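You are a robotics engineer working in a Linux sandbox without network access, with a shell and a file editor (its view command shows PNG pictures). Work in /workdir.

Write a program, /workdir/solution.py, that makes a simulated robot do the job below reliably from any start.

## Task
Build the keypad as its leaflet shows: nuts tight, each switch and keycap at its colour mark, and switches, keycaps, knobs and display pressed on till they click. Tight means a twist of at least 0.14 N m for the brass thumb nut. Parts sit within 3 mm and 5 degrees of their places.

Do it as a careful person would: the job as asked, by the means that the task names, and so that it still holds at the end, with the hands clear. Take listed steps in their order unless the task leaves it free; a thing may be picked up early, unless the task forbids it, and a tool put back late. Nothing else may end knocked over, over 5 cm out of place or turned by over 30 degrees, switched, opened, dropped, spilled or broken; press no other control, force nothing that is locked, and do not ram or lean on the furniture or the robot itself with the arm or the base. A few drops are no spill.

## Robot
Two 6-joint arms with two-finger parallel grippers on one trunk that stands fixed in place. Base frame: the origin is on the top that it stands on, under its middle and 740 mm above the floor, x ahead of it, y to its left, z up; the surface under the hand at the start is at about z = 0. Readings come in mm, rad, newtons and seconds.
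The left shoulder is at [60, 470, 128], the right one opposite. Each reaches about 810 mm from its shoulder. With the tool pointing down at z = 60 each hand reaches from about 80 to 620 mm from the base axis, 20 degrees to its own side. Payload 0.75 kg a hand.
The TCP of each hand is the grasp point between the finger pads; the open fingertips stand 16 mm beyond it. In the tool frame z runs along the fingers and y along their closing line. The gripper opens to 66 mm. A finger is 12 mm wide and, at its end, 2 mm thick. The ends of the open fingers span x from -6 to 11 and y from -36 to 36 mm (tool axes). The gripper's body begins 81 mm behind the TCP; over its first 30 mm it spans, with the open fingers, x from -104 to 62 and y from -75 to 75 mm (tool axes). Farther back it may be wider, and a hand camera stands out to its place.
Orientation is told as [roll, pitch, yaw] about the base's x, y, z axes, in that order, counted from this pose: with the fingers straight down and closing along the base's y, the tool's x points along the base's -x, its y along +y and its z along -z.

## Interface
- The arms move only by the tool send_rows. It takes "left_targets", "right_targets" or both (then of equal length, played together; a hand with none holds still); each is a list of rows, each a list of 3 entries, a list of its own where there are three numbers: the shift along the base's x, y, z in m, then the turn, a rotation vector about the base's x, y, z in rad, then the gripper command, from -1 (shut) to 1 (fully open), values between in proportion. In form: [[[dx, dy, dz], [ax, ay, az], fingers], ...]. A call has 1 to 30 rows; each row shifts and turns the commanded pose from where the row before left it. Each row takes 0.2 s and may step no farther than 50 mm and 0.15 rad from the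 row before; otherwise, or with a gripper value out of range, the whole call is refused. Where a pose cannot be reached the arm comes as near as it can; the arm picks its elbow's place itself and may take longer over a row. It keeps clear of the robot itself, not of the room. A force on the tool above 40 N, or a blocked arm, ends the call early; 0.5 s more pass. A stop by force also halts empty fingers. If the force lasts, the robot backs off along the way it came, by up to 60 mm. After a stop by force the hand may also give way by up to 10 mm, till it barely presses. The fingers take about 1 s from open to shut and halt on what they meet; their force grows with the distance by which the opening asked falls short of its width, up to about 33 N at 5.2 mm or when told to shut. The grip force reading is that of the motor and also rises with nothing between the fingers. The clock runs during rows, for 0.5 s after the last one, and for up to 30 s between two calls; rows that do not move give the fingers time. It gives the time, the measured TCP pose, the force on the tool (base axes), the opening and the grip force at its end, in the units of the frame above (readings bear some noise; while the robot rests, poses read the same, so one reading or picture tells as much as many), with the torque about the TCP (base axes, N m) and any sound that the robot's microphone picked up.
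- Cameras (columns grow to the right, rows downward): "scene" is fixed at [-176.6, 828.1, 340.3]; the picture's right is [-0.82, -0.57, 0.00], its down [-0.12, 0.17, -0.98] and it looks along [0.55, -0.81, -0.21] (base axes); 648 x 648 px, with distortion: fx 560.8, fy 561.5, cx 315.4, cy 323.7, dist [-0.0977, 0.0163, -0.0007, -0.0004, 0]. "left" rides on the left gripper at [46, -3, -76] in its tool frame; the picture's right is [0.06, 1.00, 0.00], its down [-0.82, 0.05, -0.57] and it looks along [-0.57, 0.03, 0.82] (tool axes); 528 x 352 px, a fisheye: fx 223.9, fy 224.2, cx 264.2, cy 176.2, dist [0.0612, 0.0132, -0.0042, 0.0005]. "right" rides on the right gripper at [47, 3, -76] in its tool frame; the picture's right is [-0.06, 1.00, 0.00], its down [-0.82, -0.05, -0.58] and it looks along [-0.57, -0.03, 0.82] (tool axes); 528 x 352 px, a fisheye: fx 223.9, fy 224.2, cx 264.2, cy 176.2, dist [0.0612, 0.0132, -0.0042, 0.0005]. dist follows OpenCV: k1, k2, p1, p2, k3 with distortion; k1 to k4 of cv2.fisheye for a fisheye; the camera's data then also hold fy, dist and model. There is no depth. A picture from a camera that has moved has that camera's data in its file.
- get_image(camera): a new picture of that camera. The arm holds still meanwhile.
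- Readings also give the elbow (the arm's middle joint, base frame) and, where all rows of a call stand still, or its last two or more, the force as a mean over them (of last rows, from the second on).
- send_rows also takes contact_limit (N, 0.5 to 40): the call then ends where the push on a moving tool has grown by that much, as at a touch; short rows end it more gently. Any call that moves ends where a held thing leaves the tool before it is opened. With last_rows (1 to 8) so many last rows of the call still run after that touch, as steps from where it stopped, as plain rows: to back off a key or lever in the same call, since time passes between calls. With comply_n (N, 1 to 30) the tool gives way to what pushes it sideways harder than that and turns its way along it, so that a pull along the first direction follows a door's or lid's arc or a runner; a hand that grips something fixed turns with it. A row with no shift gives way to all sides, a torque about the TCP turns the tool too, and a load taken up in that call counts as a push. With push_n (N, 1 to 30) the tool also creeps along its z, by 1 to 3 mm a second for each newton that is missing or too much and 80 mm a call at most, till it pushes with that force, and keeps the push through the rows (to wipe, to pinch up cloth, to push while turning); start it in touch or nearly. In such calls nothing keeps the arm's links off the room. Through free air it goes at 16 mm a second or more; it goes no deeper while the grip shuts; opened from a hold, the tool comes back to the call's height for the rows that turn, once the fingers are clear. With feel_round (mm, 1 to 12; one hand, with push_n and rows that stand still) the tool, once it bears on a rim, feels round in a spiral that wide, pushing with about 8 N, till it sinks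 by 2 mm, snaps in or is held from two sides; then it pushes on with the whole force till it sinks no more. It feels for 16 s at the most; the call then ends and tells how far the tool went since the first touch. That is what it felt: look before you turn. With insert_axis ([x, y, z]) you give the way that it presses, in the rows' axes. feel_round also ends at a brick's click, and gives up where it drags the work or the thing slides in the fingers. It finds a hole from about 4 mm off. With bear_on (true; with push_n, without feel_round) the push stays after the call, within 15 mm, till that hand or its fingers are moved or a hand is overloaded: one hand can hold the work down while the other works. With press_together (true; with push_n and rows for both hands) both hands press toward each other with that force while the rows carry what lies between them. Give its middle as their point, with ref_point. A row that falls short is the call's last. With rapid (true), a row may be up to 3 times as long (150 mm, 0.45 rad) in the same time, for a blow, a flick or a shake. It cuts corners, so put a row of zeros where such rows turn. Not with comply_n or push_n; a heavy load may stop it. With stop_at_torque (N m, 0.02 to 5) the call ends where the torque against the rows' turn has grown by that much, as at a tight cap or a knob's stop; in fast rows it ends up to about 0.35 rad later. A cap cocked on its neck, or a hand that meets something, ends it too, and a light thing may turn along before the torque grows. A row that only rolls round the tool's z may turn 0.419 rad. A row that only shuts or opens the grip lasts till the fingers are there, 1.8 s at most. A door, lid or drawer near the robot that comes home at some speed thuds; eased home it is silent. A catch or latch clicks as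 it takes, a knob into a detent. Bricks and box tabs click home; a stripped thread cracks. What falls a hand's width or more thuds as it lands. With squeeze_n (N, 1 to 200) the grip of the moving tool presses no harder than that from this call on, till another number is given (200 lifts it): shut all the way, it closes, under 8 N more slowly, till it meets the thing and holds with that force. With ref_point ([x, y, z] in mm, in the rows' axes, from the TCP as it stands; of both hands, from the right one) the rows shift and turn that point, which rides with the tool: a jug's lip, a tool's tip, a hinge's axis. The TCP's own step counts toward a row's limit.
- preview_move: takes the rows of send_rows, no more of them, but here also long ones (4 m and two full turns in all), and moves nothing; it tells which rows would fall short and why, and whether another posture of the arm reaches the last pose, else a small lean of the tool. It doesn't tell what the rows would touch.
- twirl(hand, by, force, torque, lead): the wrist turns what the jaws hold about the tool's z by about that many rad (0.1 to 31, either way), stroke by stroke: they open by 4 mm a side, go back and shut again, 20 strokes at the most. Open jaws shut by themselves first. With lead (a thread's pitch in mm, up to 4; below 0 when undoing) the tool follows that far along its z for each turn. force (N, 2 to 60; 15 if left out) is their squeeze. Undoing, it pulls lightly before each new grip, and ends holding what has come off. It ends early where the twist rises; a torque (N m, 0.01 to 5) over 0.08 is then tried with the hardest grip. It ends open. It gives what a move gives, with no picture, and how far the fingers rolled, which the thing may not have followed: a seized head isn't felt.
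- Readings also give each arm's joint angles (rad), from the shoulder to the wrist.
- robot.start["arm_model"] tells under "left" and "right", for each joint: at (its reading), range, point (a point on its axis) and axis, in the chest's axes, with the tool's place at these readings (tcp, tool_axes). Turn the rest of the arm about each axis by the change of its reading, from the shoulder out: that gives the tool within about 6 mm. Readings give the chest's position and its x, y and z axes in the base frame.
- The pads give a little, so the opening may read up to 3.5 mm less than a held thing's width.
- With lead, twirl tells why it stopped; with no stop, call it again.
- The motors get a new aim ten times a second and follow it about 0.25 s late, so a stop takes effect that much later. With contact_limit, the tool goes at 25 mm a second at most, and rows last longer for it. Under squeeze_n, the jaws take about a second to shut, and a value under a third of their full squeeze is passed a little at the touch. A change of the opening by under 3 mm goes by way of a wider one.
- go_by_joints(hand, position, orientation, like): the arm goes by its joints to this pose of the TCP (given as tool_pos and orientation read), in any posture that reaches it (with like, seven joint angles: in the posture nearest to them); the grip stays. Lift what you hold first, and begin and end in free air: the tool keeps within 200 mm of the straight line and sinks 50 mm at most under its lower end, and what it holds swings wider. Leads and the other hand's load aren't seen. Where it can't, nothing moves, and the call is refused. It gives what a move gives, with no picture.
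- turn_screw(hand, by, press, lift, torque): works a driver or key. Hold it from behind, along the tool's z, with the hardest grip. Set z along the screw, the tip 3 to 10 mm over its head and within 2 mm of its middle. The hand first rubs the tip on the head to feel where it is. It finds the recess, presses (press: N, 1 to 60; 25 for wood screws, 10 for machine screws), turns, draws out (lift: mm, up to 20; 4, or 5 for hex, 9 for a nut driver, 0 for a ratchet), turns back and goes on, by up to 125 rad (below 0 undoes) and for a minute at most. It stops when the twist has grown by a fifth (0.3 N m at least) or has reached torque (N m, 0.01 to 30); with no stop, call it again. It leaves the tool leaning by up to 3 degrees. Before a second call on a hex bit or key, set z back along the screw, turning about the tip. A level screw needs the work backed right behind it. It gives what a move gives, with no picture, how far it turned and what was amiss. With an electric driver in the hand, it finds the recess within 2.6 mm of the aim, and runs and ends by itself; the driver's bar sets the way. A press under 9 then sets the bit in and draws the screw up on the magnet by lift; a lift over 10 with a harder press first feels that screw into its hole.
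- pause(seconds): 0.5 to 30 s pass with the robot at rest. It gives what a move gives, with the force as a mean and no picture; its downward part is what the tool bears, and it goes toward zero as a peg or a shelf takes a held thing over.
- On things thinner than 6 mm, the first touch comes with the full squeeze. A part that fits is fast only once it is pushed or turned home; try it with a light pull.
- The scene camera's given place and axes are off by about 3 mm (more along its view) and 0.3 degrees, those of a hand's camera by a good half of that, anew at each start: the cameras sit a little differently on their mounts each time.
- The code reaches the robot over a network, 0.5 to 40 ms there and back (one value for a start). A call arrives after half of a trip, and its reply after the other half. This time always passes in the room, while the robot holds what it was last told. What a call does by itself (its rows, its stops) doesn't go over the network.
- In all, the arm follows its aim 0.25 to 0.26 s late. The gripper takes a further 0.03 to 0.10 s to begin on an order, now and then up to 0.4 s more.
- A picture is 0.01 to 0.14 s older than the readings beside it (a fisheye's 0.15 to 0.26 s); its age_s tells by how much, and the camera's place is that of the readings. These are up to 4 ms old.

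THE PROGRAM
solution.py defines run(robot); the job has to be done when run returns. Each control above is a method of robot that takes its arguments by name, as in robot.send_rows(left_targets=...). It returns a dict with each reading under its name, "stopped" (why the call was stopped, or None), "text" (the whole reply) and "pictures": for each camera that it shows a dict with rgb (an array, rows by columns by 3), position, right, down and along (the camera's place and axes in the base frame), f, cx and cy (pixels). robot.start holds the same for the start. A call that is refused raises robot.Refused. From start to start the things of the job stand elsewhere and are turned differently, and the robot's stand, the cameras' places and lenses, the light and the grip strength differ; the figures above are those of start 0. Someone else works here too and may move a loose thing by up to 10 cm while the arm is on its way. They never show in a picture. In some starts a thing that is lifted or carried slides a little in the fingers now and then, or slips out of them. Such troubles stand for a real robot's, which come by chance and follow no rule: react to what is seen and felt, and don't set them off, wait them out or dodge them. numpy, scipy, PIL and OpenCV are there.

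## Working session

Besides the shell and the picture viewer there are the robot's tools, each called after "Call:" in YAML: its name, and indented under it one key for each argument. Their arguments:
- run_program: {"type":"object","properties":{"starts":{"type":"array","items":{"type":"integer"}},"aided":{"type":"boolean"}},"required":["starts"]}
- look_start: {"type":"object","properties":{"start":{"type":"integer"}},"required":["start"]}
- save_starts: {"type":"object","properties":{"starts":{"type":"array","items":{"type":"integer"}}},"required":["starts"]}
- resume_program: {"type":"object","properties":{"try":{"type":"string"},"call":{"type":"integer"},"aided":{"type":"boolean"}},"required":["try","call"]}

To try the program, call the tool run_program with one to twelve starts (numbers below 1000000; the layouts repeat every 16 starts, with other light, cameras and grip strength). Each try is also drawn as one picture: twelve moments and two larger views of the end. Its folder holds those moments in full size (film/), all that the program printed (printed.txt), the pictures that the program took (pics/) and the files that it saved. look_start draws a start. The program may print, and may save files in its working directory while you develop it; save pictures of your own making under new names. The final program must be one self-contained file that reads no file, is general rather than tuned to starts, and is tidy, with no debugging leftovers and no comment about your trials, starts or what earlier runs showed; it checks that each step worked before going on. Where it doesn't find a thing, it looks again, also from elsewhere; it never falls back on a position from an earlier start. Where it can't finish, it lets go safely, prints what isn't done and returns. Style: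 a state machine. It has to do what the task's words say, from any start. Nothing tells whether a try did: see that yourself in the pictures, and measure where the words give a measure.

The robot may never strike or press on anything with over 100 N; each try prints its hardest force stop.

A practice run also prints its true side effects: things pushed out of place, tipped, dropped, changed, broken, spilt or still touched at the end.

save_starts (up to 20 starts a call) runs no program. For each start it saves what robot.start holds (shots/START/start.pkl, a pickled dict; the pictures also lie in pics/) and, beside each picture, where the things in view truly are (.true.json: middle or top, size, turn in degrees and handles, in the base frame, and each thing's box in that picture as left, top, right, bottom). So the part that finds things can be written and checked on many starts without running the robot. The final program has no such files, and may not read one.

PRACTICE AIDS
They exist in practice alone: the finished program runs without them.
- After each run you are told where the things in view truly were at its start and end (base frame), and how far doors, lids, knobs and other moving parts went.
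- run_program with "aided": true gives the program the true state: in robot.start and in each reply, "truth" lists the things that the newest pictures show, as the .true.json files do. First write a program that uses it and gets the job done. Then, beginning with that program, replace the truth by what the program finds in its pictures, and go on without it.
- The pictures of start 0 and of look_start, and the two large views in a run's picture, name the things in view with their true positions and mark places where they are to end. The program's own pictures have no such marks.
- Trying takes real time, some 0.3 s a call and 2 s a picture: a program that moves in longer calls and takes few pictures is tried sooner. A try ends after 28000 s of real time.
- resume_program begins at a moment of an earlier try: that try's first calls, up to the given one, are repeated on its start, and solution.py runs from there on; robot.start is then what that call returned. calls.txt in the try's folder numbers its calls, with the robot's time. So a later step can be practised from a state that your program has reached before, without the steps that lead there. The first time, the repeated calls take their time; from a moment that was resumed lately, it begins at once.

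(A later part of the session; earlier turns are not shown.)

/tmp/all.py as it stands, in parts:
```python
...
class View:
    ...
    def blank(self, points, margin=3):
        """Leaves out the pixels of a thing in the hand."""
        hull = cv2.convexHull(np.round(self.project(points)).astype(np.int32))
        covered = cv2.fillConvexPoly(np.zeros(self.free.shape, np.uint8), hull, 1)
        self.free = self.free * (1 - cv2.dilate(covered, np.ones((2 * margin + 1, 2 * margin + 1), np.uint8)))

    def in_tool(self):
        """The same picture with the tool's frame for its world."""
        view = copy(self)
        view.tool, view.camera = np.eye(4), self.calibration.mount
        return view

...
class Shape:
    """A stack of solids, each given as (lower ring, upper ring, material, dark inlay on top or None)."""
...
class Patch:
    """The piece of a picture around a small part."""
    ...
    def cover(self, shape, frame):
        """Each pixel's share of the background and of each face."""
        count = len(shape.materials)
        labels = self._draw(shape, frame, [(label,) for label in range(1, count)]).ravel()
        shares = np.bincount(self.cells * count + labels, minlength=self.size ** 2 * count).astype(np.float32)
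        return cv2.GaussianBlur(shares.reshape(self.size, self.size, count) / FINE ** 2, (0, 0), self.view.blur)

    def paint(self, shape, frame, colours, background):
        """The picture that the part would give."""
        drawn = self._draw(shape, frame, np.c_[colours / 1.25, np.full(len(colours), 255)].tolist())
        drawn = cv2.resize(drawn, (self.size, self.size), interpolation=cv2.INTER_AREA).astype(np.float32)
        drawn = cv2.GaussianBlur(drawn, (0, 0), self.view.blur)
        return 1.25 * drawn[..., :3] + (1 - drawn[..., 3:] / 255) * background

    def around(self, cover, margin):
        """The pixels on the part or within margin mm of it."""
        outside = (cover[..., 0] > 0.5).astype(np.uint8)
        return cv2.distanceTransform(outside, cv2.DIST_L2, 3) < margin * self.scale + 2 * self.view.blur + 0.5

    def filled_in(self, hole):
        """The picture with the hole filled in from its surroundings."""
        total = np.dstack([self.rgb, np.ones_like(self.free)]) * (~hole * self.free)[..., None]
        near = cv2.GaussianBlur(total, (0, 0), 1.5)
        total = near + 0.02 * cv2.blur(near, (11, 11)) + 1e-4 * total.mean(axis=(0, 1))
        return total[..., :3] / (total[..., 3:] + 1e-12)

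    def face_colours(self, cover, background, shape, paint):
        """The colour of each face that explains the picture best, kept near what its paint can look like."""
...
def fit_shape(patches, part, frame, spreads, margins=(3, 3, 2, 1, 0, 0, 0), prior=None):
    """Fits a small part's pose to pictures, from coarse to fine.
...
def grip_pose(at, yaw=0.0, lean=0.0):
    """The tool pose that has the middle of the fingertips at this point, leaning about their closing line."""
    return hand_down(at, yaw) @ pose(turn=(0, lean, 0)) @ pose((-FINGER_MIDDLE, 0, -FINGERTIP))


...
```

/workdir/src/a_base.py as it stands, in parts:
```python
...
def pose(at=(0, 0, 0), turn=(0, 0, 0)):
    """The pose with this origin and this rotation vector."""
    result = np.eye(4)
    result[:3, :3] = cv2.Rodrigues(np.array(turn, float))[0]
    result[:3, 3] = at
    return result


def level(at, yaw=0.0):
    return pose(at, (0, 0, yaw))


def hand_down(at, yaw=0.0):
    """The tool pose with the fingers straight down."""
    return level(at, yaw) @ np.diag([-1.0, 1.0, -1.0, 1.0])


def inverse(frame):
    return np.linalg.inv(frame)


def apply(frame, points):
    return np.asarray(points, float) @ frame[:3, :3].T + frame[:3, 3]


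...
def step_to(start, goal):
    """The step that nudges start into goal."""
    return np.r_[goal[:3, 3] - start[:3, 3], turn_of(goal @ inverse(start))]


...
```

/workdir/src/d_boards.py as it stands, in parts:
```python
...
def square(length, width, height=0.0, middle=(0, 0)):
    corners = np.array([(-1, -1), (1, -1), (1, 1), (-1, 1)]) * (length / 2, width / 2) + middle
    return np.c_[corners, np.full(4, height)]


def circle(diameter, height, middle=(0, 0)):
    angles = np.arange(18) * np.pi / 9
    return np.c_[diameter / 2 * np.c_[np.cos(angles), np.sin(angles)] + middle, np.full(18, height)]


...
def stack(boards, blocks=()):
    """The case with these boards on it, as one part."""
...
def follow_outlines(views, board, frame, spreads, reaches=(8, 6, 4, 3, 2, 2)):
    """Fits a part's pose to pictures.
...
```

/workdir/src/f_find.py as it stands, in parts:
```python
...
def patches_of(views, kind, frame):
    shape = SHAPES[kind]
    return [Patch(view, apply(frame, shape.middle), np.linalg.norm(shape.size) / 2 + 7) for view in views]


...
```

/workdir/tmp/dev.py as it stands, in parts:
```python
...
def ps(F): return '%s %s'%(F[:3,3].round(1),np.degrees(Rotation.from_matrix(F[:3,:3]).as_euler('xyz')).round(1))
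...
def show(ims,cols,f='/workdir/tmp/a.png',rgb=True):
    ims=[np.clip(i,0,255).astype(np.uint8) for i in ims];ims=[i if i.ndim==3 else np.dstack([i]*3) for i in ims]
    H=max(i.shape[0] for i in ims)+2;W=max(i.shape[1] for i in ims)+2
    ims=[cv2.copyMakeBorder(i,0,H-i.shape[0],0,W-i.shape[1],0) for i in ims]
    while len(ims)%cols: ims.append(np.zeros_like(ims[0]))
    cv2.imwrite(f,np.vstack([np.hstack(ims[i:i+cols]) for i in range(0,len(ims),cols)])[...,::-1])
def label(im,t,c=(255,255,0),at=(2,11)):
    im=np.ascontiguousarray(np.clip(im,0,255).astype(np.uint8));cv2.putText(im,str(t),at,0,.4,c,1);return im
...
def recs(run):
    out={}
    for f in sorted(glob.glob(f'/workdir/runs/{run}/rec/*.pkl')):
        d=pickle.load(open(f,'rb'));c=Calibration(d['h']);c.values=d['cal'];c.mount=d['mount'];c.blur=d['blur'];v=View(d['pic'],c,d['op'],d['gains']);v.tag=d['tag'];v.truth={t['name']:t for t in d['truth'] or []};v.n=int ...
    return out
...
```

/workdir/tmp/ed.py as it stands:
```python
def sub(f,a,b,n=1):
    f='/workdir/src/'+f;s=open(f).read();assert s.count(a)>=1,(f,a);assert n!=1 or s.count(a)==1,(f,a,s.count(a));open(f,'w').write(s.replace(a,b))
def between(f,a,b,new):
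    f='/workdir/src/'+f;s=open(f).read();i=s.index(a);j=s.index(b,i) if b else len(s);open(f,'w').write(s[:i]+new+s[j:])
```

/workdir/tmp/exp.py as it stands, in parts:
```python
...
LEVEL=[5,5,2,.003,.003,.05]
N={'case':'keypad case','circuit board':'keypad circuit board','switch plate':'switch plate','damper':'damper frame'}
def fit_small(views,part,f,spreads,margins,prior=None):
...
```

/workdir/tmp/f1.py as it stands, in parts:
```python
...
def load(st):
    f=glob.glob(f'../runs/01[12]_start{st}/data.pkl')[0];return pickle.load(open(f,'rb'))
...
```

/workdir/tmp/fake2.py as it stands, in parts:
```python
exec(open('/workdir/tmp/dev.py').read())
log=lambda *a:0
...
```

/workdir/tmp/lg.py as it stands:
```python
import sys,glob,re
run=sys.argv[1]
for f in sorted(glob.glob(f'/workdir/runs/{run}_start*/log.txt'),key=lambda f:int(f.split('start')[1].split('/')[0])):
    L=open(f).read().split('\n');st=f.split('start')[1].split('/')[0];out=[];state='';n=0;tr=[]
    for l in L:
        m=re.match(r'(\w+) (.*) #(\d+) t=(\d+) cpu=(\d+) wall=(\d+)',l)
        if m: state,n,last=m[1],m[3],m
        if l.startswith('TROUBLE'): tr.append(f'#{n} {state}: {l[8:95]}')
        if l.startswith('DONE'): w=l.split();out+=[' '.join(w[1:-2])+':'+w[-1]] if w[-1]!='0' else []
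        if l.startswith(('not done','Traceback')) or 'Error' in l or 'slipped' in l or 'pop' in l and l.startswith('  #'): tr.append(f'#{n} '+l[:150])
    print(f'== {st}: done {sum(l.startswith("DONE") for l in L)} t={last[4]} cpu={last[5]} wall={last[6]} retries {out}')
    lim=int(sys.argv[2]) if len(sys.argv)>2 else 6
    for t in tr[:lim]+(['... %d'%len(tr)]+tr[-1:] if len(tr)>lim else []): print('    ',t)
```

```bash
cd /workdir
cat > tmp/v2.py <<'E'
exec(open('/workdir/tmp/dev.py').read())
for st,lo,hi in ((2,110,149),(5,91,132),(9,128,196)):
    V=recs(f'027_start{st}');F=None
    for n,v in V.items():
        if not lo<=n<=hi or 'keypad case' not in v.truth or v.tool[1,3]>120: continue
        t=v.truth['keypad case'];T=level((*t['centre'][:2],10),np.radians(t['yaw']))
        d=pickle.load(open(f'runs/027_start{st}/rec/%04d.pkl'%n,'rb'))
        done=[b for b in BOARDS[:[b.name for b in BOARDS].index(v.tag.split(' ',1)[1])+v.tag.startswith('check')]][:1]
        if v.opening<60:
            B=[b for b in BOARDS if b.name in v.tag][0];k=0
            v.blank(apply(v.tool,square(260,B.size[1]+3,16)))
        best=max((follow_outlines([v],stack(done),pose(o)@T,(6,6,6,.006,.006,.03),(16,12,8,6,4,3,2,2)) for o in ((0,0,-3),(0,8,-3),(0,-8,-3))),key=lambda e:e[1].sum())
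        print(st,n,v.tag[:22],'age %.2f'%d['pic']['age_s'],'op %.0f'%v.opening,'true',t['centre'][:2],'err',ps(inverse(T)@best[0]),best[1].round(2),'tool',ps(inverse(T)@v.tool@hand_down((0,0,0))))
E
python3 tmp/v2.py
```

```text
2 110 fetch_board circuit bo age 0.23 op 66 true [328.0, -21.0] err [-2.4  4.2 -2.8] [ 0.  -0.1  0.5] [0.98 0.87] tool [-69.6   5.5  49.4] [0.7 1.2 0. ]
2 121 lay_board circuit boar age 0.23 op 55 true [328.0, -21.0] err [0.  1.6 5.8] [-0.   0.1  0.3] [0.83 0.  ] tool [-33.6  -0.4  50.5] [0.8 0.5 0.4]
2 124 lay_board circuit boar age 0.24 op 55 true [328.0, -21.0] err [8.1 1.4 7.5] [ 0.  -0.1  0.5] [0.35 0.5 ] tool [-32.2   2.7  39.6] [0.7 0.6 0.3]
2 129 check_board circuit bo age 0.26 op 64 true [328.0, -21.0] err [-3.7  5.  -1.7] [ 0.  -0.1  0.4] [0.99 0.86] tool [-74.5   5.2  44. ] [1.1 1.7 0.3]
2 131 fetch_board damper age 0.23 op 64 true [328.0, -21.0] err [ 0.2  2.8 -3. ] [-0.  -0.5  0.4] [0.98 0.91] tool [-70.8  -7.6  58. ] [0.3 0.3 0.4]
2 140 lay_board damper age 0.26 op 27 true [328.0, -21.0] err [ 0.6  6.  -4. ] [-0.  -0.   0.4] [0.95 0.58] tool [-31.8 -14.8  53.7] [0.4 0.2 0.4]
2 143 lay_board damper age 0.23 op 27 true [328.0, -21.0] err [-2.8  5.1 -2.1] [-0.  -0.   0.5] [0.91 0.58] tool [-30.  -11.9  37.8] [-0.3 -0.  -0. ]
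2 149 check_board damper age 0.23 op 66 true [328.0, -21.0] err [-3.   5.1 -1.6] [-0.  -0.1  0.5] [0.81 0.74] tool [-70.   -8.9  44.5] [0.8 1.5 0.3]
5 91 fetch_board circuit bo age 0.23 op 66 true [275.0, -13.0] err [-2.5  6.8 -5.8] [-0.   0.2 -0.9] [0.98 0.84] tool [68.4  0.  54.5] [  0.6   0.7 179. ]
5 99 lay_board circuit boar age 0.23 op 55 true [275.0, -13.0] err [ 0.   1.4 -3.5] [ 0.  -0.  -1.2] [0.88 0.  ] tool [27.4  4.7 50.8] [  0.5   0.5 179.1]
5 102 lay_board circuit boar age 0.23 op 55 true [275.0, -13.0] err [-5.3  6.7 -3.1] [ 0.  -0.1 -1.1] [0.68 0.  ] tool [26.6  5.5 35. ] [  0.2  -0.5 179.4]
5 110 check_board circuit bo age 0.23 op 64 true [275.0, -14.0] err [-0.5  5.3 -2.9] [ 0.1 -0.1 -1. ] [0.83 0.64] tool [69.  -0.5 43. ] [  0.9   1.8 178.9]
5 112 fetch_board damper age 0.24 op 64 true [275.0, -14.0] err [-2.3  5.4 -5.3] [ 0.1  0.  -1.1] [0.86 0.72] tool [ 68.5 -11.   53.4] [  0.4   0.8 179.1]
5 121 lay_board damper age 0.22 op 27 true [275.0, -14.0] err [ 3.7  4.4 -0.8] [ 0. -0. -1.] [0.81 0.5 ] tool [25.7 -9.3 52.6] [  0.5   0.2 179.3]
5 126 lay_board damper age 0.24 op 27 true [275.0, -11.0] err [-3.3  5.6 -3.4] [ 0.  -0.2 -0.8] [0.87 0.55] tool [24.3 -7.3 37.6] [  0.1  -1.8 178.2]
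5 132 check_board damper age 0.21 op 66 true [276.0, -11.0] err [-0.9  6.2 -3.2] [ 0.1 -0.2 -0.7] [0.81 0.61] tool [ 65.7 -12.   44.5] [  0.8   1.9 177.7]
9 128 fetch_board circuit bo age 0.22 op 66 true [337.0, -4.0] err [ 4.1 -4.1 -2.7] [0.  0.1 1.1] [0.98 0.75] tool [73.9 -7.6 51.9] [   0.2    1.  -177.7]
9 137 lay_board circuit boar age 0.21 op 55 true [337.0, -4.0] err [ 4.2 -8.6 -2.4] [-0.  0.  1.] [0.89 0.  ] tool [35.3 -3.2 52.2] [   0.5    0.6 -178.8]
9 139 lay_board circuit boar age 0.24 op 55 true [337.0, -4.0] err [ 0.1 -4.8 -1.6] [-0.  -0.1  1.4] [0.65 0.  ] tool [33.6 -5.2 36.8] [   0.1   -0.  -178.8]
9 148 check_board circuit bo age 0.23 op 64 true [337.0, -4.0] err [ 3.8 -5.2 -0.5] [0.1 0.  1.4] [0.88 0.81] tool [74.8 -8.  45.6] [   0.8    1.5 -179.2]
9 150 fetch_board damper age 0.22 op 64 true [337.0, -4.0] err [ 3.5 -4.6 -2.5] [0.1 0.  1.4] [0.91 0.78] tool [ 74.9 -17.6  52.8] [   0.5    1.1 -178.9]
9 160 lay_board damper age 0.24 op 27 true [337.0, -4.0] err [ 3.4 -4.9 -0.6] [ 0.  -0.1  1.3] [0.95 0.5 ] tool [ 36.1 -17.5  53.8] [  -0.1    0.7 -179.3]
9 163 lay_board damper age 0.22 op 27 true [337.0, -4.0] err [ 1.9 -4.4 -1.3] [ 0.  -0.2  1.2] [0.89 0.58] tool [ 32.7 -18.8  38.7] [  -0.6    0.4 -178.5]
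9 173 check_board damper age 0.22 op 66 true [337.0, -4.0] err [ 3.9 -5.  -1.2] [-0.   0.   1.4] [0.77 0.72] tool [ 73.7 -18.3  45.5] [   1.     1.7 -179. ]
9 175 fetch_board switch pla age 0.24 op 66 true [337.0, -4.0] err [ 1.5 -3.3  0.3] [0.  0.3 1.3] [0.74 0.72] tool [ 73.4 -18.   55.9] [   0.7    1.1 -178.9]
9 185 lay_board switch plate age 0.22 op 30 true [337.0, -4.0] err [ 8.3 -5.8  2.4] [-0.  -0.1  1.3] [0.95 0.55] tool [ 32.2 -16.5  57.3] [   0.9    0.3 -178.7]
9 190 lay_board switch plate age 0.24 op 30 true [337.0, -4.0] err [ 1.1 -4.5 -1.5] [ 0.  -0.2  1.3] [0.9 0.5] tool [ 29.3 -17.1  39.2] [   0.4   -1.4 -178.2]
9 196 check_board switch pla age 0.24 op 66 true [337.0, -4.0] err [ 4.4 -5.3 -0.8] [ 0.  -0.1  1.5] [0.78 0.74] tool [ 72.4 -18.9  51.2] [   1.2    1.2 -178.5]
```

```bash
cd /workdir; f(){ awk -v a=$2 -v b=$3 '/^[a-z_]+ .* #[0-9]+ t=/{match($0,/#[0-9]+/);n=substr($0,RSTART+1,RLENGTH-1)+0} n>=a&&n<=b' runs/$1/log.txt | grep -v "^trouble in\|^recover\|preview_move" | cut -c1-${4:-170}; }; declare -f f > tmp/f.sh
echo == 14; f 027_start14 58 103; echo == 4; f 027_start4 58 400 | grep "awk\|lifted\|shut\|at end\|#.* send" | cut -c1-150| head -30; echo == 2;  f 027_start2 150 188 | head -8; echo == 9; f 027_start9 183 197
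```

```text
== 14
clear_way circuit board #58 t=99 cpu=82 wall=460
move_case circuit board #58 t=99 cpu=82 wall=460
  case #61 [277.3 -19.4   9.6] [ -0.    0.  172.6] [0.95 0.82] [106  23] [106  23]
  shut 4.2 33.1
  lifted [-1.96  2.06 37.65  0.01 -0.    0.  ] real 8.7
  at end real 23.2 [-4.4 -4.3 -3.3]
  locate keypad [302.4   2.1   9.6] [ -0.   -0.1 158.4] [0.97 0.82] [167  23] [167  23]
  locate keypad [302.7   2.1   9.5] [ -0.1  -0.2 158.2] [0.98 0.86] [368  36] [369  37]
  awkward 0.28 goal ('[310.  -10.   11.2] [  0.   0. 150.]', '0.00') None
  locate keypad [371.  -15.8   9.4] [  0.2  -0.2 159.1] [0.56 0.06] [159   3] [280  45]
  locate keypad [310.9   7.2  10.8] [  0.    0.5 158.9] [0.66 0.4 ] [360  33] [539  78]
fetch_board circuit board #86 t=198 cpu=97 wall=603
  case #88 [310.7   6.5   9.7] [  0.  -0. 159.] [0.98 0.75] [236  40] [236  48]
  board [151.  192.1  -2.2] [-1.7 -0.2 90.4] [0.83 0.05] [145   3] [170  52]
TROUBLE the circuit board is not where it had been
  awkward 0.07 goal None None
fetch_board circuit board #91 t=212 cpu=98 wall=627
  locate circuit board [151.1 177.5  -1.9] [ -0.6  -1.1 -89.5] [0.93 0.62] [150  24] [157  34]
  locate circuit board [150.9 177.5  -1.9] [  1.8  -1.2 -89.6] [0.94 0.53] [302  40] [317  70]
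  case #97 [311.4   6.6   8.9] [  0.   -0.  158.8] [0.84 0.75] [205  38] [238  46]
  board [151.  178.5  -0.9] [  1.6  -0.4 -89.6] [0.94 0.67] [164  38] [170  52]
  #101 send_rows  | stopped in row 5 (left hand): the force on the tool passed its limit at 47 N (the readings are from after the stop); the commanded pose is now the mea
TROUBLE the left arm was stopped on its way: stopped in row 5 (left hand): the force on the tool passed its limit at 47 N (the readings are from after the stop); the comm
  awkward 0.07 goal None None
fetch_board circuit board #103 t=236 cpu=102 wall=667
  locate circuit board [151.  176.2  -2.9] [ -0.1  -0.2 -89.6] [0.94 0.71] [139  24] [143  29]
  locate circuit board [150.9 177.5  -2.4] [  1.2  -1.1 -89.6] [0.92 0.6 ] [285  43] [304  67]
  case #109 [311.9   6.3   8.5] [  0.    0.  158.8] [0.85 0.71] [206  36] [238  46]
  board [151.3 178.4  -1.1] [  1.   -0.5 -89.6] [0.93 0.75] [163  43] [170  52]
  #113 send_rows  | stopped in row 5 (left hand): the force on the tool passed its limit at 49 N (the readings are from after the stop); the commanded pose is now the mea
TROUBLE the left arm was stopped on its way: stopped in row 5 (left hand): the force on the tool passed its limit at 49 N (the readings are from after the stop); the comm
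== 4
  shut 4.1 33.0
  lifted [-0.84  0.88 30.35  0.01 -0.   -0.  ] real 6.7
  at end real 15.2 [-4.1 -4.8 -3.8]
  awkward 4.93 goal ('[330.  -20.   12.5] [  0.   0. -40.]', '1.00') ('right', -1, '[339.6  17.   12.5] [  0.    0.  -11.4]')
  shut 4.2 32.8
  lifted [-1.25  1.96 31.47  0.02 -0.    0.  ] real 6.6
  at end real 11.1 [-3.4 -5.  -4.1]
  awkward 5.04 goal ('[330.  -20.   12.5] [  0.   0. -40.]', '1.00') ('right', -1, '[339.6  17.2  12.7] [  0.    0.  -11.3]')
  shut 4.2 33.1
  lifted [-1.08  2.15 32.82  0.02 -0.01  0.  ] real 6.3
  at end real 11.5 [-3.7 -5.3 -4. ]
  awkward 5.27 goal ('[330.  -20.   12.5] [  0.   0. -40.]', '1.00') ('right', -1, '[339.6  17.8  12.4] [  0.    0.  -10.8]')
  shut 3.9 32.4
  lifted [-1.62  1.17 33.3   0.02 -0.01  0.  ] real 7.5
  at end real 10.5 [-1.7 -2.2 -3. ]
  awkward 5.25 goal ('[330.  -20.   12.5] [  0.   0. -40.]', '1.00') ('right', -1, '[339.6  18.   11.9] [  0.    0.  -10.7]')
  shut 4.5 32.7
  lifted [-1.82  1.41 40.82  0.01 -0.01  0.  ] real 12.3
  at end real 16.0 [-3.3 -4.  -4.7]
  awkward 5.47 goal ('[330.  -20.   12.5] [  0.   0. -40.]', '1.00') ('right', -1, '[339.6  18.5  12.7] [  0.    0.  -10.3]')
  shut 4.1 33.2
  lifted [-1.48  1.91 37.49  0.03 -0.01  0.  ] real 6.8
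  at end real 8.4 [-1.3 -1.4 -5. ]
  awkward 5.52 goal ('[330.  -20.   12.5] [  0.   0. -40.]', '1.00') ('right', -1, '[339.6  18.8  12.3] [  0.    0.  -10.1]')
  shut 3.9 33.0
  lifted [-0.86  1.53 45.29  0.03 -0.01 -0.  ] real 12.1
  at end real 17.7 [-1.1 -3.6 -4.9]
  awkward 5.47 goal ('[330.  -20.   12.5] [  0.   0. -40.]', '1.00') ('right', -1, '[339.6  19.   13.1] [ 0.   0.  -9.9]')
  shut 4.1 32.4
  lifted [-1.95  0.89 35.05  0.01 -0.   -0.  ] real 7.0
== 2
fetch_board damper #150 t=311 cpu=107 wall=815
  locate damper [309.4 -27.   -5.3] [-10.8  -5.8 145.2] [0.75 0.23] [157  12] [204  48]
  locate damper [324.3 -38.4   6.9] [ -3.2  -1.3 145.4] [0.44 0.09] [182   9] [408  92]
  locate damper [323.1 -37.6  11.8] [ -0.9   0.1 145.3] [0.31 0.15] [179  16] [566 103]
  locate damper [327.9 -38.2  19.8] [ -1.   -0.1 145.4] [0.34 0.12] [264  21] [783 173]
  locate damper [329.  -40.1 -10.8] [ -3.2  -1.2 145.2] [0.69 0.21] [144  11] [204  48]
  locate damper [316.9 -32.6   7.8] [ -2.4  -1.3 145.3] [0.44 0.08] [181   8] [408  96]
  locate damper [317.2 -32.5  11.5] [ -1.2  -0.5 145.1] [0.38 0.06] [219   8] [578 121]
== 9
lay_board switch plate #183 t=369 cpu=118 wall=953
  held #185 [ 0.7 -0.4  0.6] [ 0.  -0.9 -0.4] [0.73 0.84] [135  38] [180  40] to seat [ 3.   1.1 29.6] [-0.3 -1.4 -0.6]
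  held #190 [-0.1 -0.  -0.3] [-0.   0.2 -0.2] [0.55 0.82] [102  37] [180  40] to seat [-0.3  0.5 12. ] [ 0.1  0.4 -0.2]
  case below [ 0.  -2.   0.1] [ 0.  -0.   0.1] [0.86 0.  ] [80  0] [88  5]
check_board switch plate #194 t=392 cpu=119 wall=1014
  laid #196 [0.7 0.1 6.4] [-0.   1.2 -0.2] [0.37 0.22] [79 12] [206  50] on case [-2.2  2.3  7.3] [-0.   1.5 -0.3]
TROUBLE the switch plate does not lie on its seat
  awkward 0.18 goal None None
fetch_board switch plate #197 t=395 cpu=120 wall=1022
  locate switch plate [340.9  12.2   8.6] [ -2.1  -1.3 149.5] [0.69 0.09] [134   5] [190  49]
  locate switch plate [341.1   9.2  27.2] [-14.6  -5.4 149.8] [0.49 0.4 ] [191  37] [382  87]
  board [336.4   9.3  37.9] [-14.3  -5.3 151. ] [0.75 0.38] [159  21] [206  50]
TROUBLE the fingers missed the switch plate
```

```bash
cd /workdir; . tmp/f.sh; python3 tmp/lg.py 027 40 | awk '/== 13/,/== 14/' | cut -c1-130; f 027_start13 320 412 150 | grep -v "awkward"
```

```text
== 13: done 7 t=1919 cpu=323 wall=3914 retries ['switch plate:2', 'white switch:2', 'brass nut:2']
     #246 check_board: the switch plate does not lie on its seat
     #397 take_back: the grey knob is not home
     #411 align_part: the case was not where it had been
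     #422 align_part: the case was not where it had been
     #442 find_part: the grey knob is not where it had been
     #469 align_part: the case was not where it had been
     #483 align_part: the case was not where it had been
     #537 pick_part: the red switch has moved
     #584 press_part: the red switch did not go in
     #635 pick_part: the white switch has moved
     #691 pick_part: the right arm was stopped on its way: stopped in row 3 (right hand): the force on the t
     #703 pick_part: the right arm was stopped on its way: stopped in row 3 (right hand): the force on the t
     #717 pick_part: the right arm was stopped on its way: stopped in row 3 (right hand): the force on the t
     #730 pick_part: the fingers missed the white cap
     #843 find_part: the brass nut is not where it had been
     #875 align_part: the case was not where it had been
     #982 not done: grey knob, grey knob, red switch, red cap, white cap
== 14: done 0 t=287 cpu=112 wall=769 retries []
press_part purple display #325 t=680 cpu=178 wall=1556
    press 2.5 down 2.6 F [ 1.8 -0.3  1.5]
    press 5.0 down 3.9 F [ 0.9 -0.5  3.2]
    press 7.5 down 4.7 F [-0.5 -0.9  6. ]
    press 10.0 down 5.5 F [ 0.5 -1.8  5.5]
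    press 12.5 down 6.8 F [-0.8 -2.7  7.9]
  #331 send_rows  | heard: snap
    press 15.0 down 9.6 F [-0.9 -2.   7.1]
  pressed True [-0.   0.1  0.1] heard: snap
check_part purple display #334 t=690 cpu=178 wall=1581
  case #335 [311.9  -3.4  14.3] [  0.1   0.2 151.3] [0.69 0.68] [260  30] [374  39]
  seated purple 0.98 [-0.3  0.2 -0. ]
DONE purple display failures 0
find_part grey knob #335 t=690 cpu=179 wall=1584
  inspect ('knob', 'grey') [ 387. -336.   15.] [337] {'capwhi': 0.67, 'knogre': 0.89} [ 387.2 -335.5    8. ] [0. 0. 0.]
pick_part grey knob #337 t=695 cpu=180 wall=1591
  grip cost 0.00 direct True gap 33.51438575662951 [ 390.7 -335.5   27.2] [0. 0. 0.]
  pre #339 [ 387.9 -335.1    5.9] [0. 0. 0.] 0.65
  pre #341 [ 388.1 -335.1    6.1] [0. 0. 0.] 0.53
  shut 18.2 off [ 0.91  5.23  0.88 -0.    0.   -0.  ]
check_hold grey knob #351 t=721 cpu=185 wall=1629
  hold #353 loose [-2.4 -0.2 -1.7  0.   1.5 -0. ] 0.36 tight [-3.1 -0.4 -1.4] 0.34 at [ 1.3 -0.4 18.7]
align_part grey knob #353 t=724 cpu=186 wall=1634
  case #355 [311.2  -3.6  11.2] [  0.   -0.1 151. ] [0.75 0.6 ] [96 12] [123  15]
  case #357 [311.5  -3.2  10.7] [  0.1  -0.  150.9] [0.71 0.38] [85  3] [114   3]
  hover miss [ 0.5  0.2  1.   0.   0.1 -0.2]
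press_part grey knob #357 t=730 cpu=186 wall=1647
    press 2.5 down 0.4 F [ 1.  -0.8  0.7]
    press 5.0 down 3.6 F [-0.3  0.8  0.7]
    press 7.5 down 6.2 F [0.8 0.  1.1]
    press 10.0 down 8.3 F [-0.2  1.2  1.1]
    press 12.5 down 8.8 F [-0.9 -1.2  4.5]
    press 15.0 down 8.8 F [-0.9 -1.   8.2]
    press 17.5 down 8.8 F [-0.8 -0.7 12.9]
    press 20.0 down 8.8 F [ 0.7 -1.3 11.8]
    press 22.5 down 9.6 F [-0.2 -0.5 15.9]
    press 25.0 down 10.2 F [-1.3 -2.6 14. ]
    press 27.5 down 11.0 F [-1.6 -1.3 14.2]
    press 30.0 down 15.6 F [-2.  -1.7 15.5]
    press 32.5 down 17.9 F [-1.3 -1.6 13.3]
    press 35.0 down 20.6 F [-0.7 -1.2 12.6]
    press 37.5 down 21.2 F [-1.7 -2.4 13.9]
    press 40.0 down 22.2 F [-2.2 -2.1 15.5]
  pressed False [  5.3   1.7 -10.6] 
press_from_above grey knob #376 t=752 cpu=187 wall=1721
    press 2.5 down 2.1 F [1.2 0.7 1.2]
    press 5.0 down 4.6 F [1.5 0.2 0.8]
    press 7.5 down 6.4 F [0.5 1.2 1.4]
    press 10.0 down 9.3 F [1.3 1.1 1. ]
    press 12.5 down 12.3 F [0.7 0.9 1.6]
    press 15.0 down 13.6 F [1.1 0.9 7.2]
    press 17.5 down 13.6 F [-1.  -0.9  8.2]
    press 20.0 down 13.7 F [ 1.  -0.6 11.2]
    press 22.5 down 13.7 F [-3.4 -4.6 11.6]
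    press 25.0 down 13.7 F [-0.7 -1.9 14.1]
    press 27.5 down 13.8 F [-1.2 -1.2 16.9]
    press 30.0 down 13.8 F [-1.5 -4.  18. ]
    press 32.5 down 13.8 F [-2.5 -3.7 20. ]
    press 35.0 down 13.8 F [-2.1 -4.8 21.2]
    press 37.5 down 13.9 F [-2.7 -4.4 22.9]
    press 40.0 down 13.9 F [-3.5 -6.1 24.6]
  top press False [0.2 0.2 5.1] 
take_back grey knob #397 t=778 cpu=187 wall=1798
TROUBLE the grey knob is not home
find_part grey knob #398 t=779 cpu=187 wall=1799
  inspect ('knob', 'grey') [ 414. -242.   15.] [400] {'capwhi': 0.68, 'knogre': 0.92} [ 413.9 -241.9    8. ] [0. 0. 0.]
pick_part grey knob #400 t=782 cpu=189 wall=1806
  grip cost 0.00 direct True gap 33.51438575662951 [ 417.4 -241.9   27.2] [0. 0. 0.]
  pre #402 [ 413.8 -242.1    9.6] [0. 0. 0.] 0.74
  pre #404 [ 413.4 -242.2   11.1] [0. 0. 0.] 0.76
  shut 18.5 off [ 0.05  0.17 -1.81  0.   -0.    0.  ]
check_hold grey knob #409 t=808 cpu=199 wall=1859
  hold #411 loose [-0.9 -0.3  1.4  0.   4.6 -0. ] 0.32 tight [-2.7 -0.4  2.4] 0.27 at [ 0.9 -0.4 19.8]
align_part grey knob #411 t=809 cpu=200 wall=1864
  case #413 [311.1  -5.5   9.9] [  0.   -0.  150.2] [0.84 0.33] [107   4] [122   7]
  case #413 [311.1  -5.5   9.9] [  0.   -0.  150.2] [0.84 0.33] [107   4] [122   7]
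  locate keypad [310.5  -5.6  10.3] [  0.1  -0.1 150.2] [0.94 0.84] [253  27] [263  27]
  locate keypad [311.2  -5.5   9.9] [ -0.1  -0.1 150.6] [0.84 0.81] [455  50] [538  57]
TROUBLE the case was not where it had been
```

```bash
cd /workdir; cat > tmp/v1.py <<'E'
exec(open('/workdir/tmp/dev.py').read())
A=recs('027_start13')
def mid(v,s=3): return label(cv2.resize(v.rgb[::-1,::-1][130:300,185:345],None,fx=s*.7,fy=s*.7,interpolation=cv2.INTER_CUBIC),f'{v.n} {v.tag}')
ns=[337,339,341,353,355,357,402,404,411,413]+[n for n in A if 413<n<440][:2]
show([mid(A[n]) for n in ns],4)
E
python3 tmp/v1.py; grep -n "knob\|^class Shape" -A3 src/e_small.py | head -60
```

```text
42:class Shape:
43-    """A stack of solids, each given as (lower ring, upper ring, material, dark inlay on top or None)."""
44-
45-    def __init__(self, solids, period, rests, mirrors=False):
--
204:    "knob": Shape([(circle(18.8, 0), circle(18.8, 14), BODY, None)], 0, (0, 25, 90)),
205-    "display": Shape([(square(37.5, 17.6, 0), square(37.5, 17.6, 9), BODY, square(31.9, 11.8, 9))], np.pi,
206-                     (0, 25, 90, 180), True),
207-}
```

View /workdir/tmp/a.png

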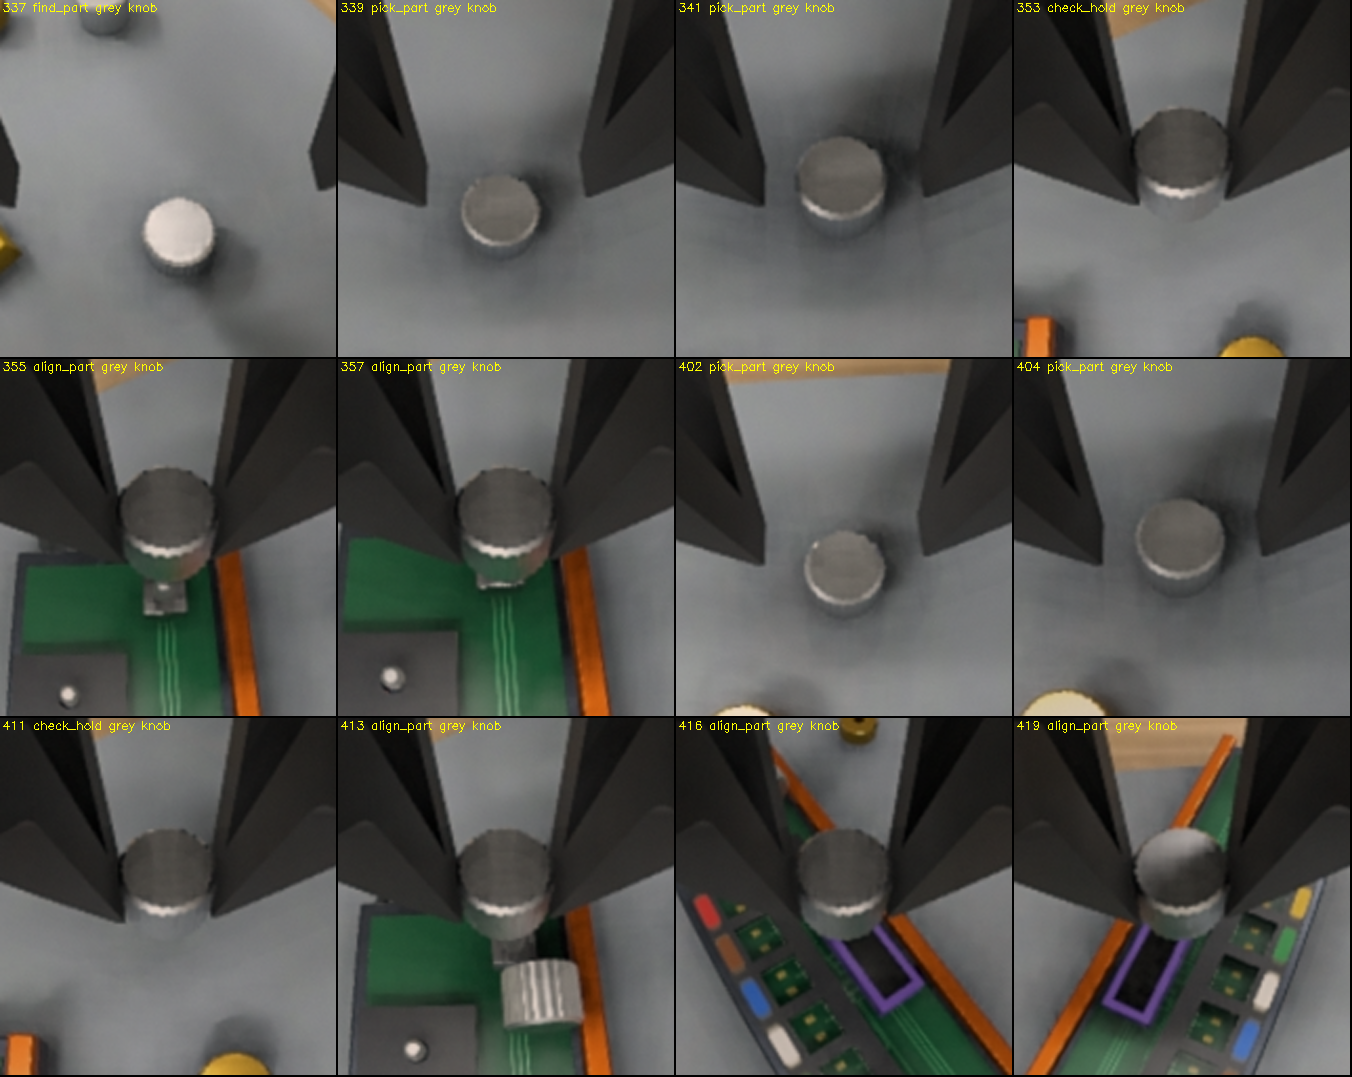

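```bash
cd /workdir; cat src/e_small.py
```

```text
# ---------------------------------------------------------------- the small parts, fitted by drawing them

BODY, BLACK = 0, 1
FINE = 3    # drawn points to a pixel's side
# Colour differences count more than differences of brightness.
CONTRAST = np.array([(0.35, 0.35, 0.35), (0.9, -0.9, 0), (0.5, 0.5, -1.0)], np.float32)


# The colour of each paint where the mat is MAT_GREY, and the least and the most light that it gives back.
PAINTS = {"red": ((172, 58, 52), 0.35, 1.5), "brown": ((118, 71, 48), 0.35, 1.4),
          "blue": ((56, 90, 160), 0.35, 1.5), "white": ((188, 182, 172), 0.5, 1.5),
          "green": ((60, 126, 68), 0.35, 1.5), "yellow": ((188, 150, 52), 0.35, 1.5),
          "brass": ((140, 103, 30), 0.25, 2.0), "grey": ((150, 149, 148), 0.3, 1.7),
          "purple": ((100, 62, 160), 0.3, 1.5), "black": ((40, 39, 38), 0.2, 1.3)}


def nearest_shade(colours, paint):
    """The nearest colours that a paint can take in light, shade and gloss."""
    colour, least, most = PAINTS[paint]
    metric = CONTRAST.T @ CONTRAST
    toward, white = metric @ colour / (colour @ metric @ colour), metric.sum(axis=0) / metric.sum()
    gloss = 0
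    for _ in range(4):
        shade = np.clip((colours - gloss) @ toward, least, most)[..., None] * colour
        gloss = np.clip((colours - shade) @ white, 0, 50)[..., None]
    return shade + gloss


def misfit(difference):
    """A robust measure of colour differences."""
    return np.log1p(np.sum((difference @ CONTRAST.T) ** 2, axis=-1) / 15 ** 2)


def shaded(background, rgb):
    """The background, darkened where a shadow explains the picture better."""
    share = np.sum(rgb * background, axis=-1) / (np.sum(background ** 2, axis=-1) + 1)
    return background * np.clip(share, 0.75, 1)[..., None]


class Shape:
    """A stack of solids, each given as (lower ring, upper ring, material, dark inlay on top or None)."""

    def __init__(self, solids, period, rests, mirrors=False):
        self.period, self.rests = period, rests     # the turn after which it looks alike; tilts it can lie at
        self.mirrors = mirrors                      # whether its top may glare
        self.materials, self.faces, corners = [BODY], [], []
        for lower, upper, material, inlay in solids:
            count, group = len(lower), max(1, len(lower) // 6)
            faces = [([lower[i], lower[(i + 1) % count], upper[(i + 1) % count], upper[i]], material, i % group == 0)
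                     for i in range(count)]
            faces += [(lower[::-1], material, True), (upper, material, True)]
            faces += [] if inlay is None else [(inlay, BLACK, True)]
            for ring, face_material, own_colour in faces:
                if own_colour:
                    self.materials.append(face_material)
                span = slice(len(corners), len(corners) + len(ring))
                self.faces.append((span, len(self.materials) - 1, lower[0, 2], upper[0, 2]))
                corners.extend(ring)
        self.corners, self.materials = np.array(corners), np.array(self.materials)
        self.anchors = np.array([self.corners[face[0]][0] for face in self.faces])
        self.normals = np.array([np.cross(*np.diff(self.corners[face[0]][:3], axis=0)) for face in self.faces])
        self.spans = np.array([face[2:] for face in self.faces])
        # Colours to draw it in when only its edges matter.
        self.inks = np.zeros((len(self.materials) - 1, 3))
        for face, normal in zip(self.faces, unit(self.normals)):
            shade = 25 * abs(normal[2]) + 10 * bool(period) * abs(normal[0])
            self.inks[face[1] - 1] = np.array((100, 100, 100) if self.materials[face[1]] == BODY else (20, 20, 20)) + shade
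        self.height = self.corners[:, 2].max()
        self.middle = np.array([0, 0, self.height / 2])
        self.size = np.ptp(self.corners, axis=0)

    def resting(self, at, floor, yaw=0.0, tilt=0.0):
        """Its pose when it lies on the floor with its middle over this point."""
        frame = level((0, 0, 0), yaw) @ pose(turn=(tilt, 0, 0))
        frame[:2, 3] = at[:2] - apply(frame, self.middle)[:2]
        frame[2, 3] = floor - self.lowest(frame)
        return frame

    def lowest(self, frame):
        return apply(frame, self.corners)[:, 2].min()

    def moved(self, frame, step):
        """The pose nudged about the part's middle."""
        return nudged(frame @ pose(self.middle), step) @ pose(-self.middle)


class Patch:
    """The piece of a picture around a small part."""

    def __init__(self, view, at, radius):
        self.view = view
        self.scale = view.focal[0] / np.linalg.norm(at - view.camera[:3, 3])
        half = int(radius * self.scale) + 4
        self.corner, self.size = np.round(view.project(at)) - half, 2 * half + 1
        grid = self.corner + np.stack(np.meshgrid(np.arange(self.size), np.arange(self.size)), axis=-1)
        self.rgb, self.free = sample(view.rgb, grid), view.shows(grid).astype(np.float32)
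        cell = np.arange(self.size * FINE) // FINE
        self.cells = (cell[:, None] * self.size + cell).ravel()

    def _draw(self, shape, frame, inks):
        """A finely drawn picture of the part, each face in its ink."""
        pixels = (self.view.project(apply(frame, shape.corners)) - self.corner + 0.5) * FINE - 0.5
        pixels = np.round(np.clip(pixels, -3000, 3000) * 8).astype(np.int32)
        eye = (self.view.camera[:3, 3] - frame[:3, 3]) @ frame[:3, :3]
        facing = np.flatnonzero(np.sum((eye - shape.anchors) * shape.normals, axis=1) > 0)
        farness = np.abs(np.clip(eye[2], shape.spans[facing, 0], shape.spans[facing, 1]) - eye[2])
        canvas = np.zeros((self.size * FINE, self.size * FINE, len(inks[0])), np.uint8)
        for index in facing[np.argsort(-farness, kind="stable")]:
            span, label = shape.faces[index][:2]
            cv2.fillConvexPoly(canvas, pixels[span], inks[label - 1], shift=3)
        return canvas

    def cover(self, shape, frame):
        """Each pixel's share of the background and of each face."""
        count = len(shape.materials)
        labels = self._draw(shape, frame, [(label,) for label in range(1, count)]).ravel()
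        shares = np.bincount(self.cells * count + labels, minlength=self.size ** 2 * count).astype(np.float32)
        return cv2.GaussianBlur(shares.reshape(self.size, self.size, count) / FINE ** 2, (0, 0), self.view.blur)

    def paint(self, shape, frame, colours, background):
        """The picture that the part would give."""
        drawn = self._draw(shape, frame, np.c_[colours / 1.25, np.full(len(colours), 255)].tolist())
        drawn = cv2.resize(drawn, (self.size, self.size), interpolation=cv2.INTER_AREA).astype(np.float32)
        drawn = cv2.GaussianBlur(drawn, (0, 0), self.view.blur)
        return 1.25 * drawn[..., :3] + (1 - drawn[..., 3:] / 255) * background

    def around(self, cover, margin):
        """The pixels on the part or within margin mm of it."""
        outside = (cover[..., 0] > 0.5).astype(np.uint8)
        return cv2.distanceTransform(outside, cv2.DIST_L2, 3) < margin * self.scale + 2 * self.view.blur + 0.5

    def filled_in(self, hole):
        """The picture with the hole filled in from its surroundings."""
        total = np.dstack([self.rgb, np.ones_like(self.free)]) * (~hole * self.free)[..., None]
        near = cv2.GaussianBlur(total, (0, 0), 1.5)
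        total = near + 0.02 * cv2.blur(near, (11, 11)) + 1e-4 * total.mean(axis=(0, 1))
        return total[..., :3] / (total[..., 3:] + 1e-12)

    def face_colours(self, cover, background, shape, paint):
        """The colour of each face that explains the picture best, kept near what its paint can look like."""
        faces = cover[..., 1:].reshape(self.size ** 2, -1)
        rest = (self.rgb - cover[..., :1] * background).reshape(-1, 3)
        weighted = faces.T * self.free.ravel()
        overlap, seen = weighted @ faces, weighted @ rest
        mean = seen.sum(axis=0) / (overlap.sum() + 1e-6)
        colours = np.linalg.solve(overlap + 0.3 * np.eye(len(overlap)), seen + 0.3 * mean)
        allowed = np.where(shape.materials[1:, None] == BLACK, nearest_shade(colours, "black"),
                           nearest_shade(colours, paint))
        if shape.mirrors and colours[-2:].max() > 1.1 * MAT_GREY:
            allowed[-2:] = colours[-2:]
        return np.clip(allowed + np.clip(colours - allowed, -6, 6), 0, 315)


def fit_shape(patches, part, frame, spreads, margins=(3, 3, 2, 1, 0, 0, 0), prior=None):
    """Fits a small part's pose to pictures, from coarse to fine.

    spreads tells how far the pose may be off the prior; 0 holds a value. A margin tells, for one round,
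    how far the pose may still be off."""
    shape, prior = SHAPES[part[0]], frame if prior is None else prior
    spreads = np.array(spreads, float)
    free = np.flatnonzero(spreads)
    step = step_to(prior @ pose(shape.middle), frame @ pose(shape.middle))
    probes = np.array([1, 1, 1.5, 0.1, 0.1, 0.1]) * 0.7 / patches[0].scale
    for margin in margins:
        slopes, errors = [], []
        for patch in patches:
            cover = patch.cover(shape, shape.moved(prior, step))
            region = patch.around(cover, margin)
            background = patch.filled_in(region)
            colours = patch.face_colours(cover, background, shape, part[1])

            def filtered(image):
                image = image @ CONTRAST.T * patch.free[..., None]
                if margin:
                    image = cv2.GaussianBlur(image, (0, 0), 0.5 * margin * patch.scale)
                else:
                    image = image - 0.8 * cv2.blur(image, (9, 9))
                return image[region].ravel()

            def drawn(offset):
                return patch.paint(shape, shape.moved(prior, step + offset), colours, background)

            errors.append(filtered(drawn(0) - patch.rgb))
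            slopes.append([filtered(drawn(probe / 2) - drawn(-probe / 2)) / probe.sum() for probe in np.diag(probes)[free]])
        change = robust_step(np.hstack(slopes).T, np.concatenate(errors), 40.0 if margin else 15.0, step[free],
                             spreads[free] / 4)
        limit = (3 + 2 * margin) * probes[free]
        step[free] += np.clip(1.3 * change, -limit, limit)
    return shape.moved(prior, step)


# tilts at which a part can lie are in degrees
SHAPES = {
    "switch": Shape([(square(12.2, 12.2, 0), square(13.8, 13.8, 1), BLACK, None),
                     (square(13.8, 13.8, 1), square(13.8, 13.8, 5), BLACK, None),
                     (square(15.6, 15.6, 5), square(13.9, 13.9, 11), BODY, square(7, 7, 11)),
                     (square(3.9, 1.3, 11), square(3.9, 1.3, 15), BODY, None),
                     (square(1.3, 3.9, 11), square(1.3, 3.9, 15), BODY, None)], np.pi / 2, (0, 30, 70, 96, 120, 144)),
    "cap": Shape([(square(18, 18, 0), square(13.9, 13.9, 9.2), BODY, None)], np.pi / 2, (0, 20, 40, 102, 180)),
    "nut": Shape([(circle(11, 0), circle(11, 3.6), BODY, None),
                  (circle(19.6, 3.6), circle(19.6, 13), BODY, circle(5.5, 13))], 0, (0, 25, 110, 180), True),
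    "knob": Shape([(circle(18.8, 0), circle(18.8, 14), BODY, None)], 0, (0, 25, 90)),
    "display": Shape([(square(37.5, 17.6, 0), square(37.5, 17.6, 9), BODY, square(31.9, 11.8, 9))], np.pi,
                     (0, 25, 90, 180), True),
}
```

```bash
cd /workdir; cat > tmp/v3.py <<'E'
exec(open('/workdir/tmp/dev.py').read())
A=recs('027_start13');B=recs('027_start15')
print([(n,v.tag[:6]) for n,v in B.items() if 'knob' in v.tag and v.opening<40])
def K(d=18.8,h=14,c=1.0,e=1.0): return Shape([(circle(d,0),circle(d,h-c),BODY,None),(circle(d,h-c),circle(d-2*e,h),BODY,None)],0,(0,25,90))
H=inverse(grip_pose((0,0,3)));ims=[]
def resid(v,S,F):
    p=Patch(v,apply(F,S.middle),20);cov=p.cover(S,F);reg=p.around(cov,0);bg=p.filled_in(reg);col=p.face_colours(cov,bg,S,'grey');im=p.paint(S,F,col,bg)
    return p,im,np.sqrt(np.mean(((im-p.rgb)*p.free[...,None])[reg]**2))
for n in (353,355,357,411,413,416):
    v=A[n].in_tool();o=[]
    for S in (SHAPES['knob'],K(),K(18.4,14,1.5,1.0),K(18.4,13,1,1),K(18.4,15,1,1)):
        old=SHAPES['knob'];SHAPES['knob']=S
        F=fit_shape(patches_of([v],'knob',H),('knob','grey'),H,(4,1,4,0,0,0),(2,2,1,1,0,0,0));p,im,r=resid(v,S,F);SHAPES['knob']=old
        o.append('%s %.1f'%(step_to(H,F)[:3].round(1),r))
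        if len(o)==1: ims.append(cv2.resize(p.rgb[::-1,::-1],None,fx=2.4,fy=2.4,interpolation=cv2.INTER_CUBIC))
        if len(o)==2: ims.append(cv2.resize(im[::-1,::-1],None,fx=2.4,fy=2.4,interpolation=cv2.INTER_CUBIC))
    print(n,*o)
show(ims,6)
E
python3 tmp/v3.py
```

```text
[(400, 'pick_p'), (403, 'pick_p'), (411, 'check_'), (413, 'align_'), (418, 'align_'), (421, 'align_'), (423, 'align_'), (426, 'check_'), (429, 'set_pa'), (446, 'pick_p'), (448, 'pick_p'), (456, 'check_'), (458, 'align_'), (462, 'align_'), (465, 'align_'), (467, 'align_'), (470, 'set_pa'), (484, 'pick_p'), (486, 'pick_p'), (495, 'set_pa'), (508, 'pick_p'), (510, 'pick_p'), (521, 'check_'), (523, 'align_'), (528, 'align_'), (531, 'align_'), (534, 'align_'), (537, 'check_'), (539, 'align_'), (544, 'align_'), (599, 'pick_p'), (601, 'pick_p'), (612, 'check_'), (614, 'align_'), (617, 'align_'), (620, 'align_'), (623, 'check_'), (625, 'set_pa')]
353 [-2.5 -0.4  0.1] 15.7 [-2.  -0.5 -1.5] 15.7 [-2.  -0.4 -2.1] 15.2 [-2.1 -0.4 -2.4] 15.0 [ 0.2 -0.4 -3.3] 14.8
355 [-0.2 -0.4 -3.1] 21.7 [ 1.3 -0.1 -6.1] 11.9 [ 2.  -0.  -7.6] 12.5 [ 1.4 -0.2 -6.9] 12.9 [ 1.9  0.  -6.1] 12.0
357 [ 1.5  0.1 -5.2] 23.5 [ 0.2 -0.1 -3.6] 14.0 [ 1.9  0.1 -7.4] 13.8 [ 0.7 -0.  -5.2] 13.9 [ 1.9  0.1 -6.1] 14.4
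411 [-2.7 -0.6  0.8] 15.2 [-0.5 -0.2 -2.1] 12.9 [ 0.3 -0.2 -3.7] 13.1 [-2.9 -0.3 -0.4] 14.8 [ 0.7 -0.1 -3.3] 12.6
413 [-0.  -0.  -2.3] 21.4 [-0.3 -0.1 -2.3] 13.5 [ 1.6  0.1 -6.4] 13.2 [ 0.9 -0.  -5.6] 13.8 [ 1.   0.1 -4. ] 13.6
416 [ 0.2  0.2 -3. ] 18.4 [ 0.5  0.1 -4.3] 11.6 [ 1.4  0.1 -6.2] 11.8 [ 1.5  0.2 -7.1] 11.7 [ 0.9  0.1 -4. ] 11.7
```

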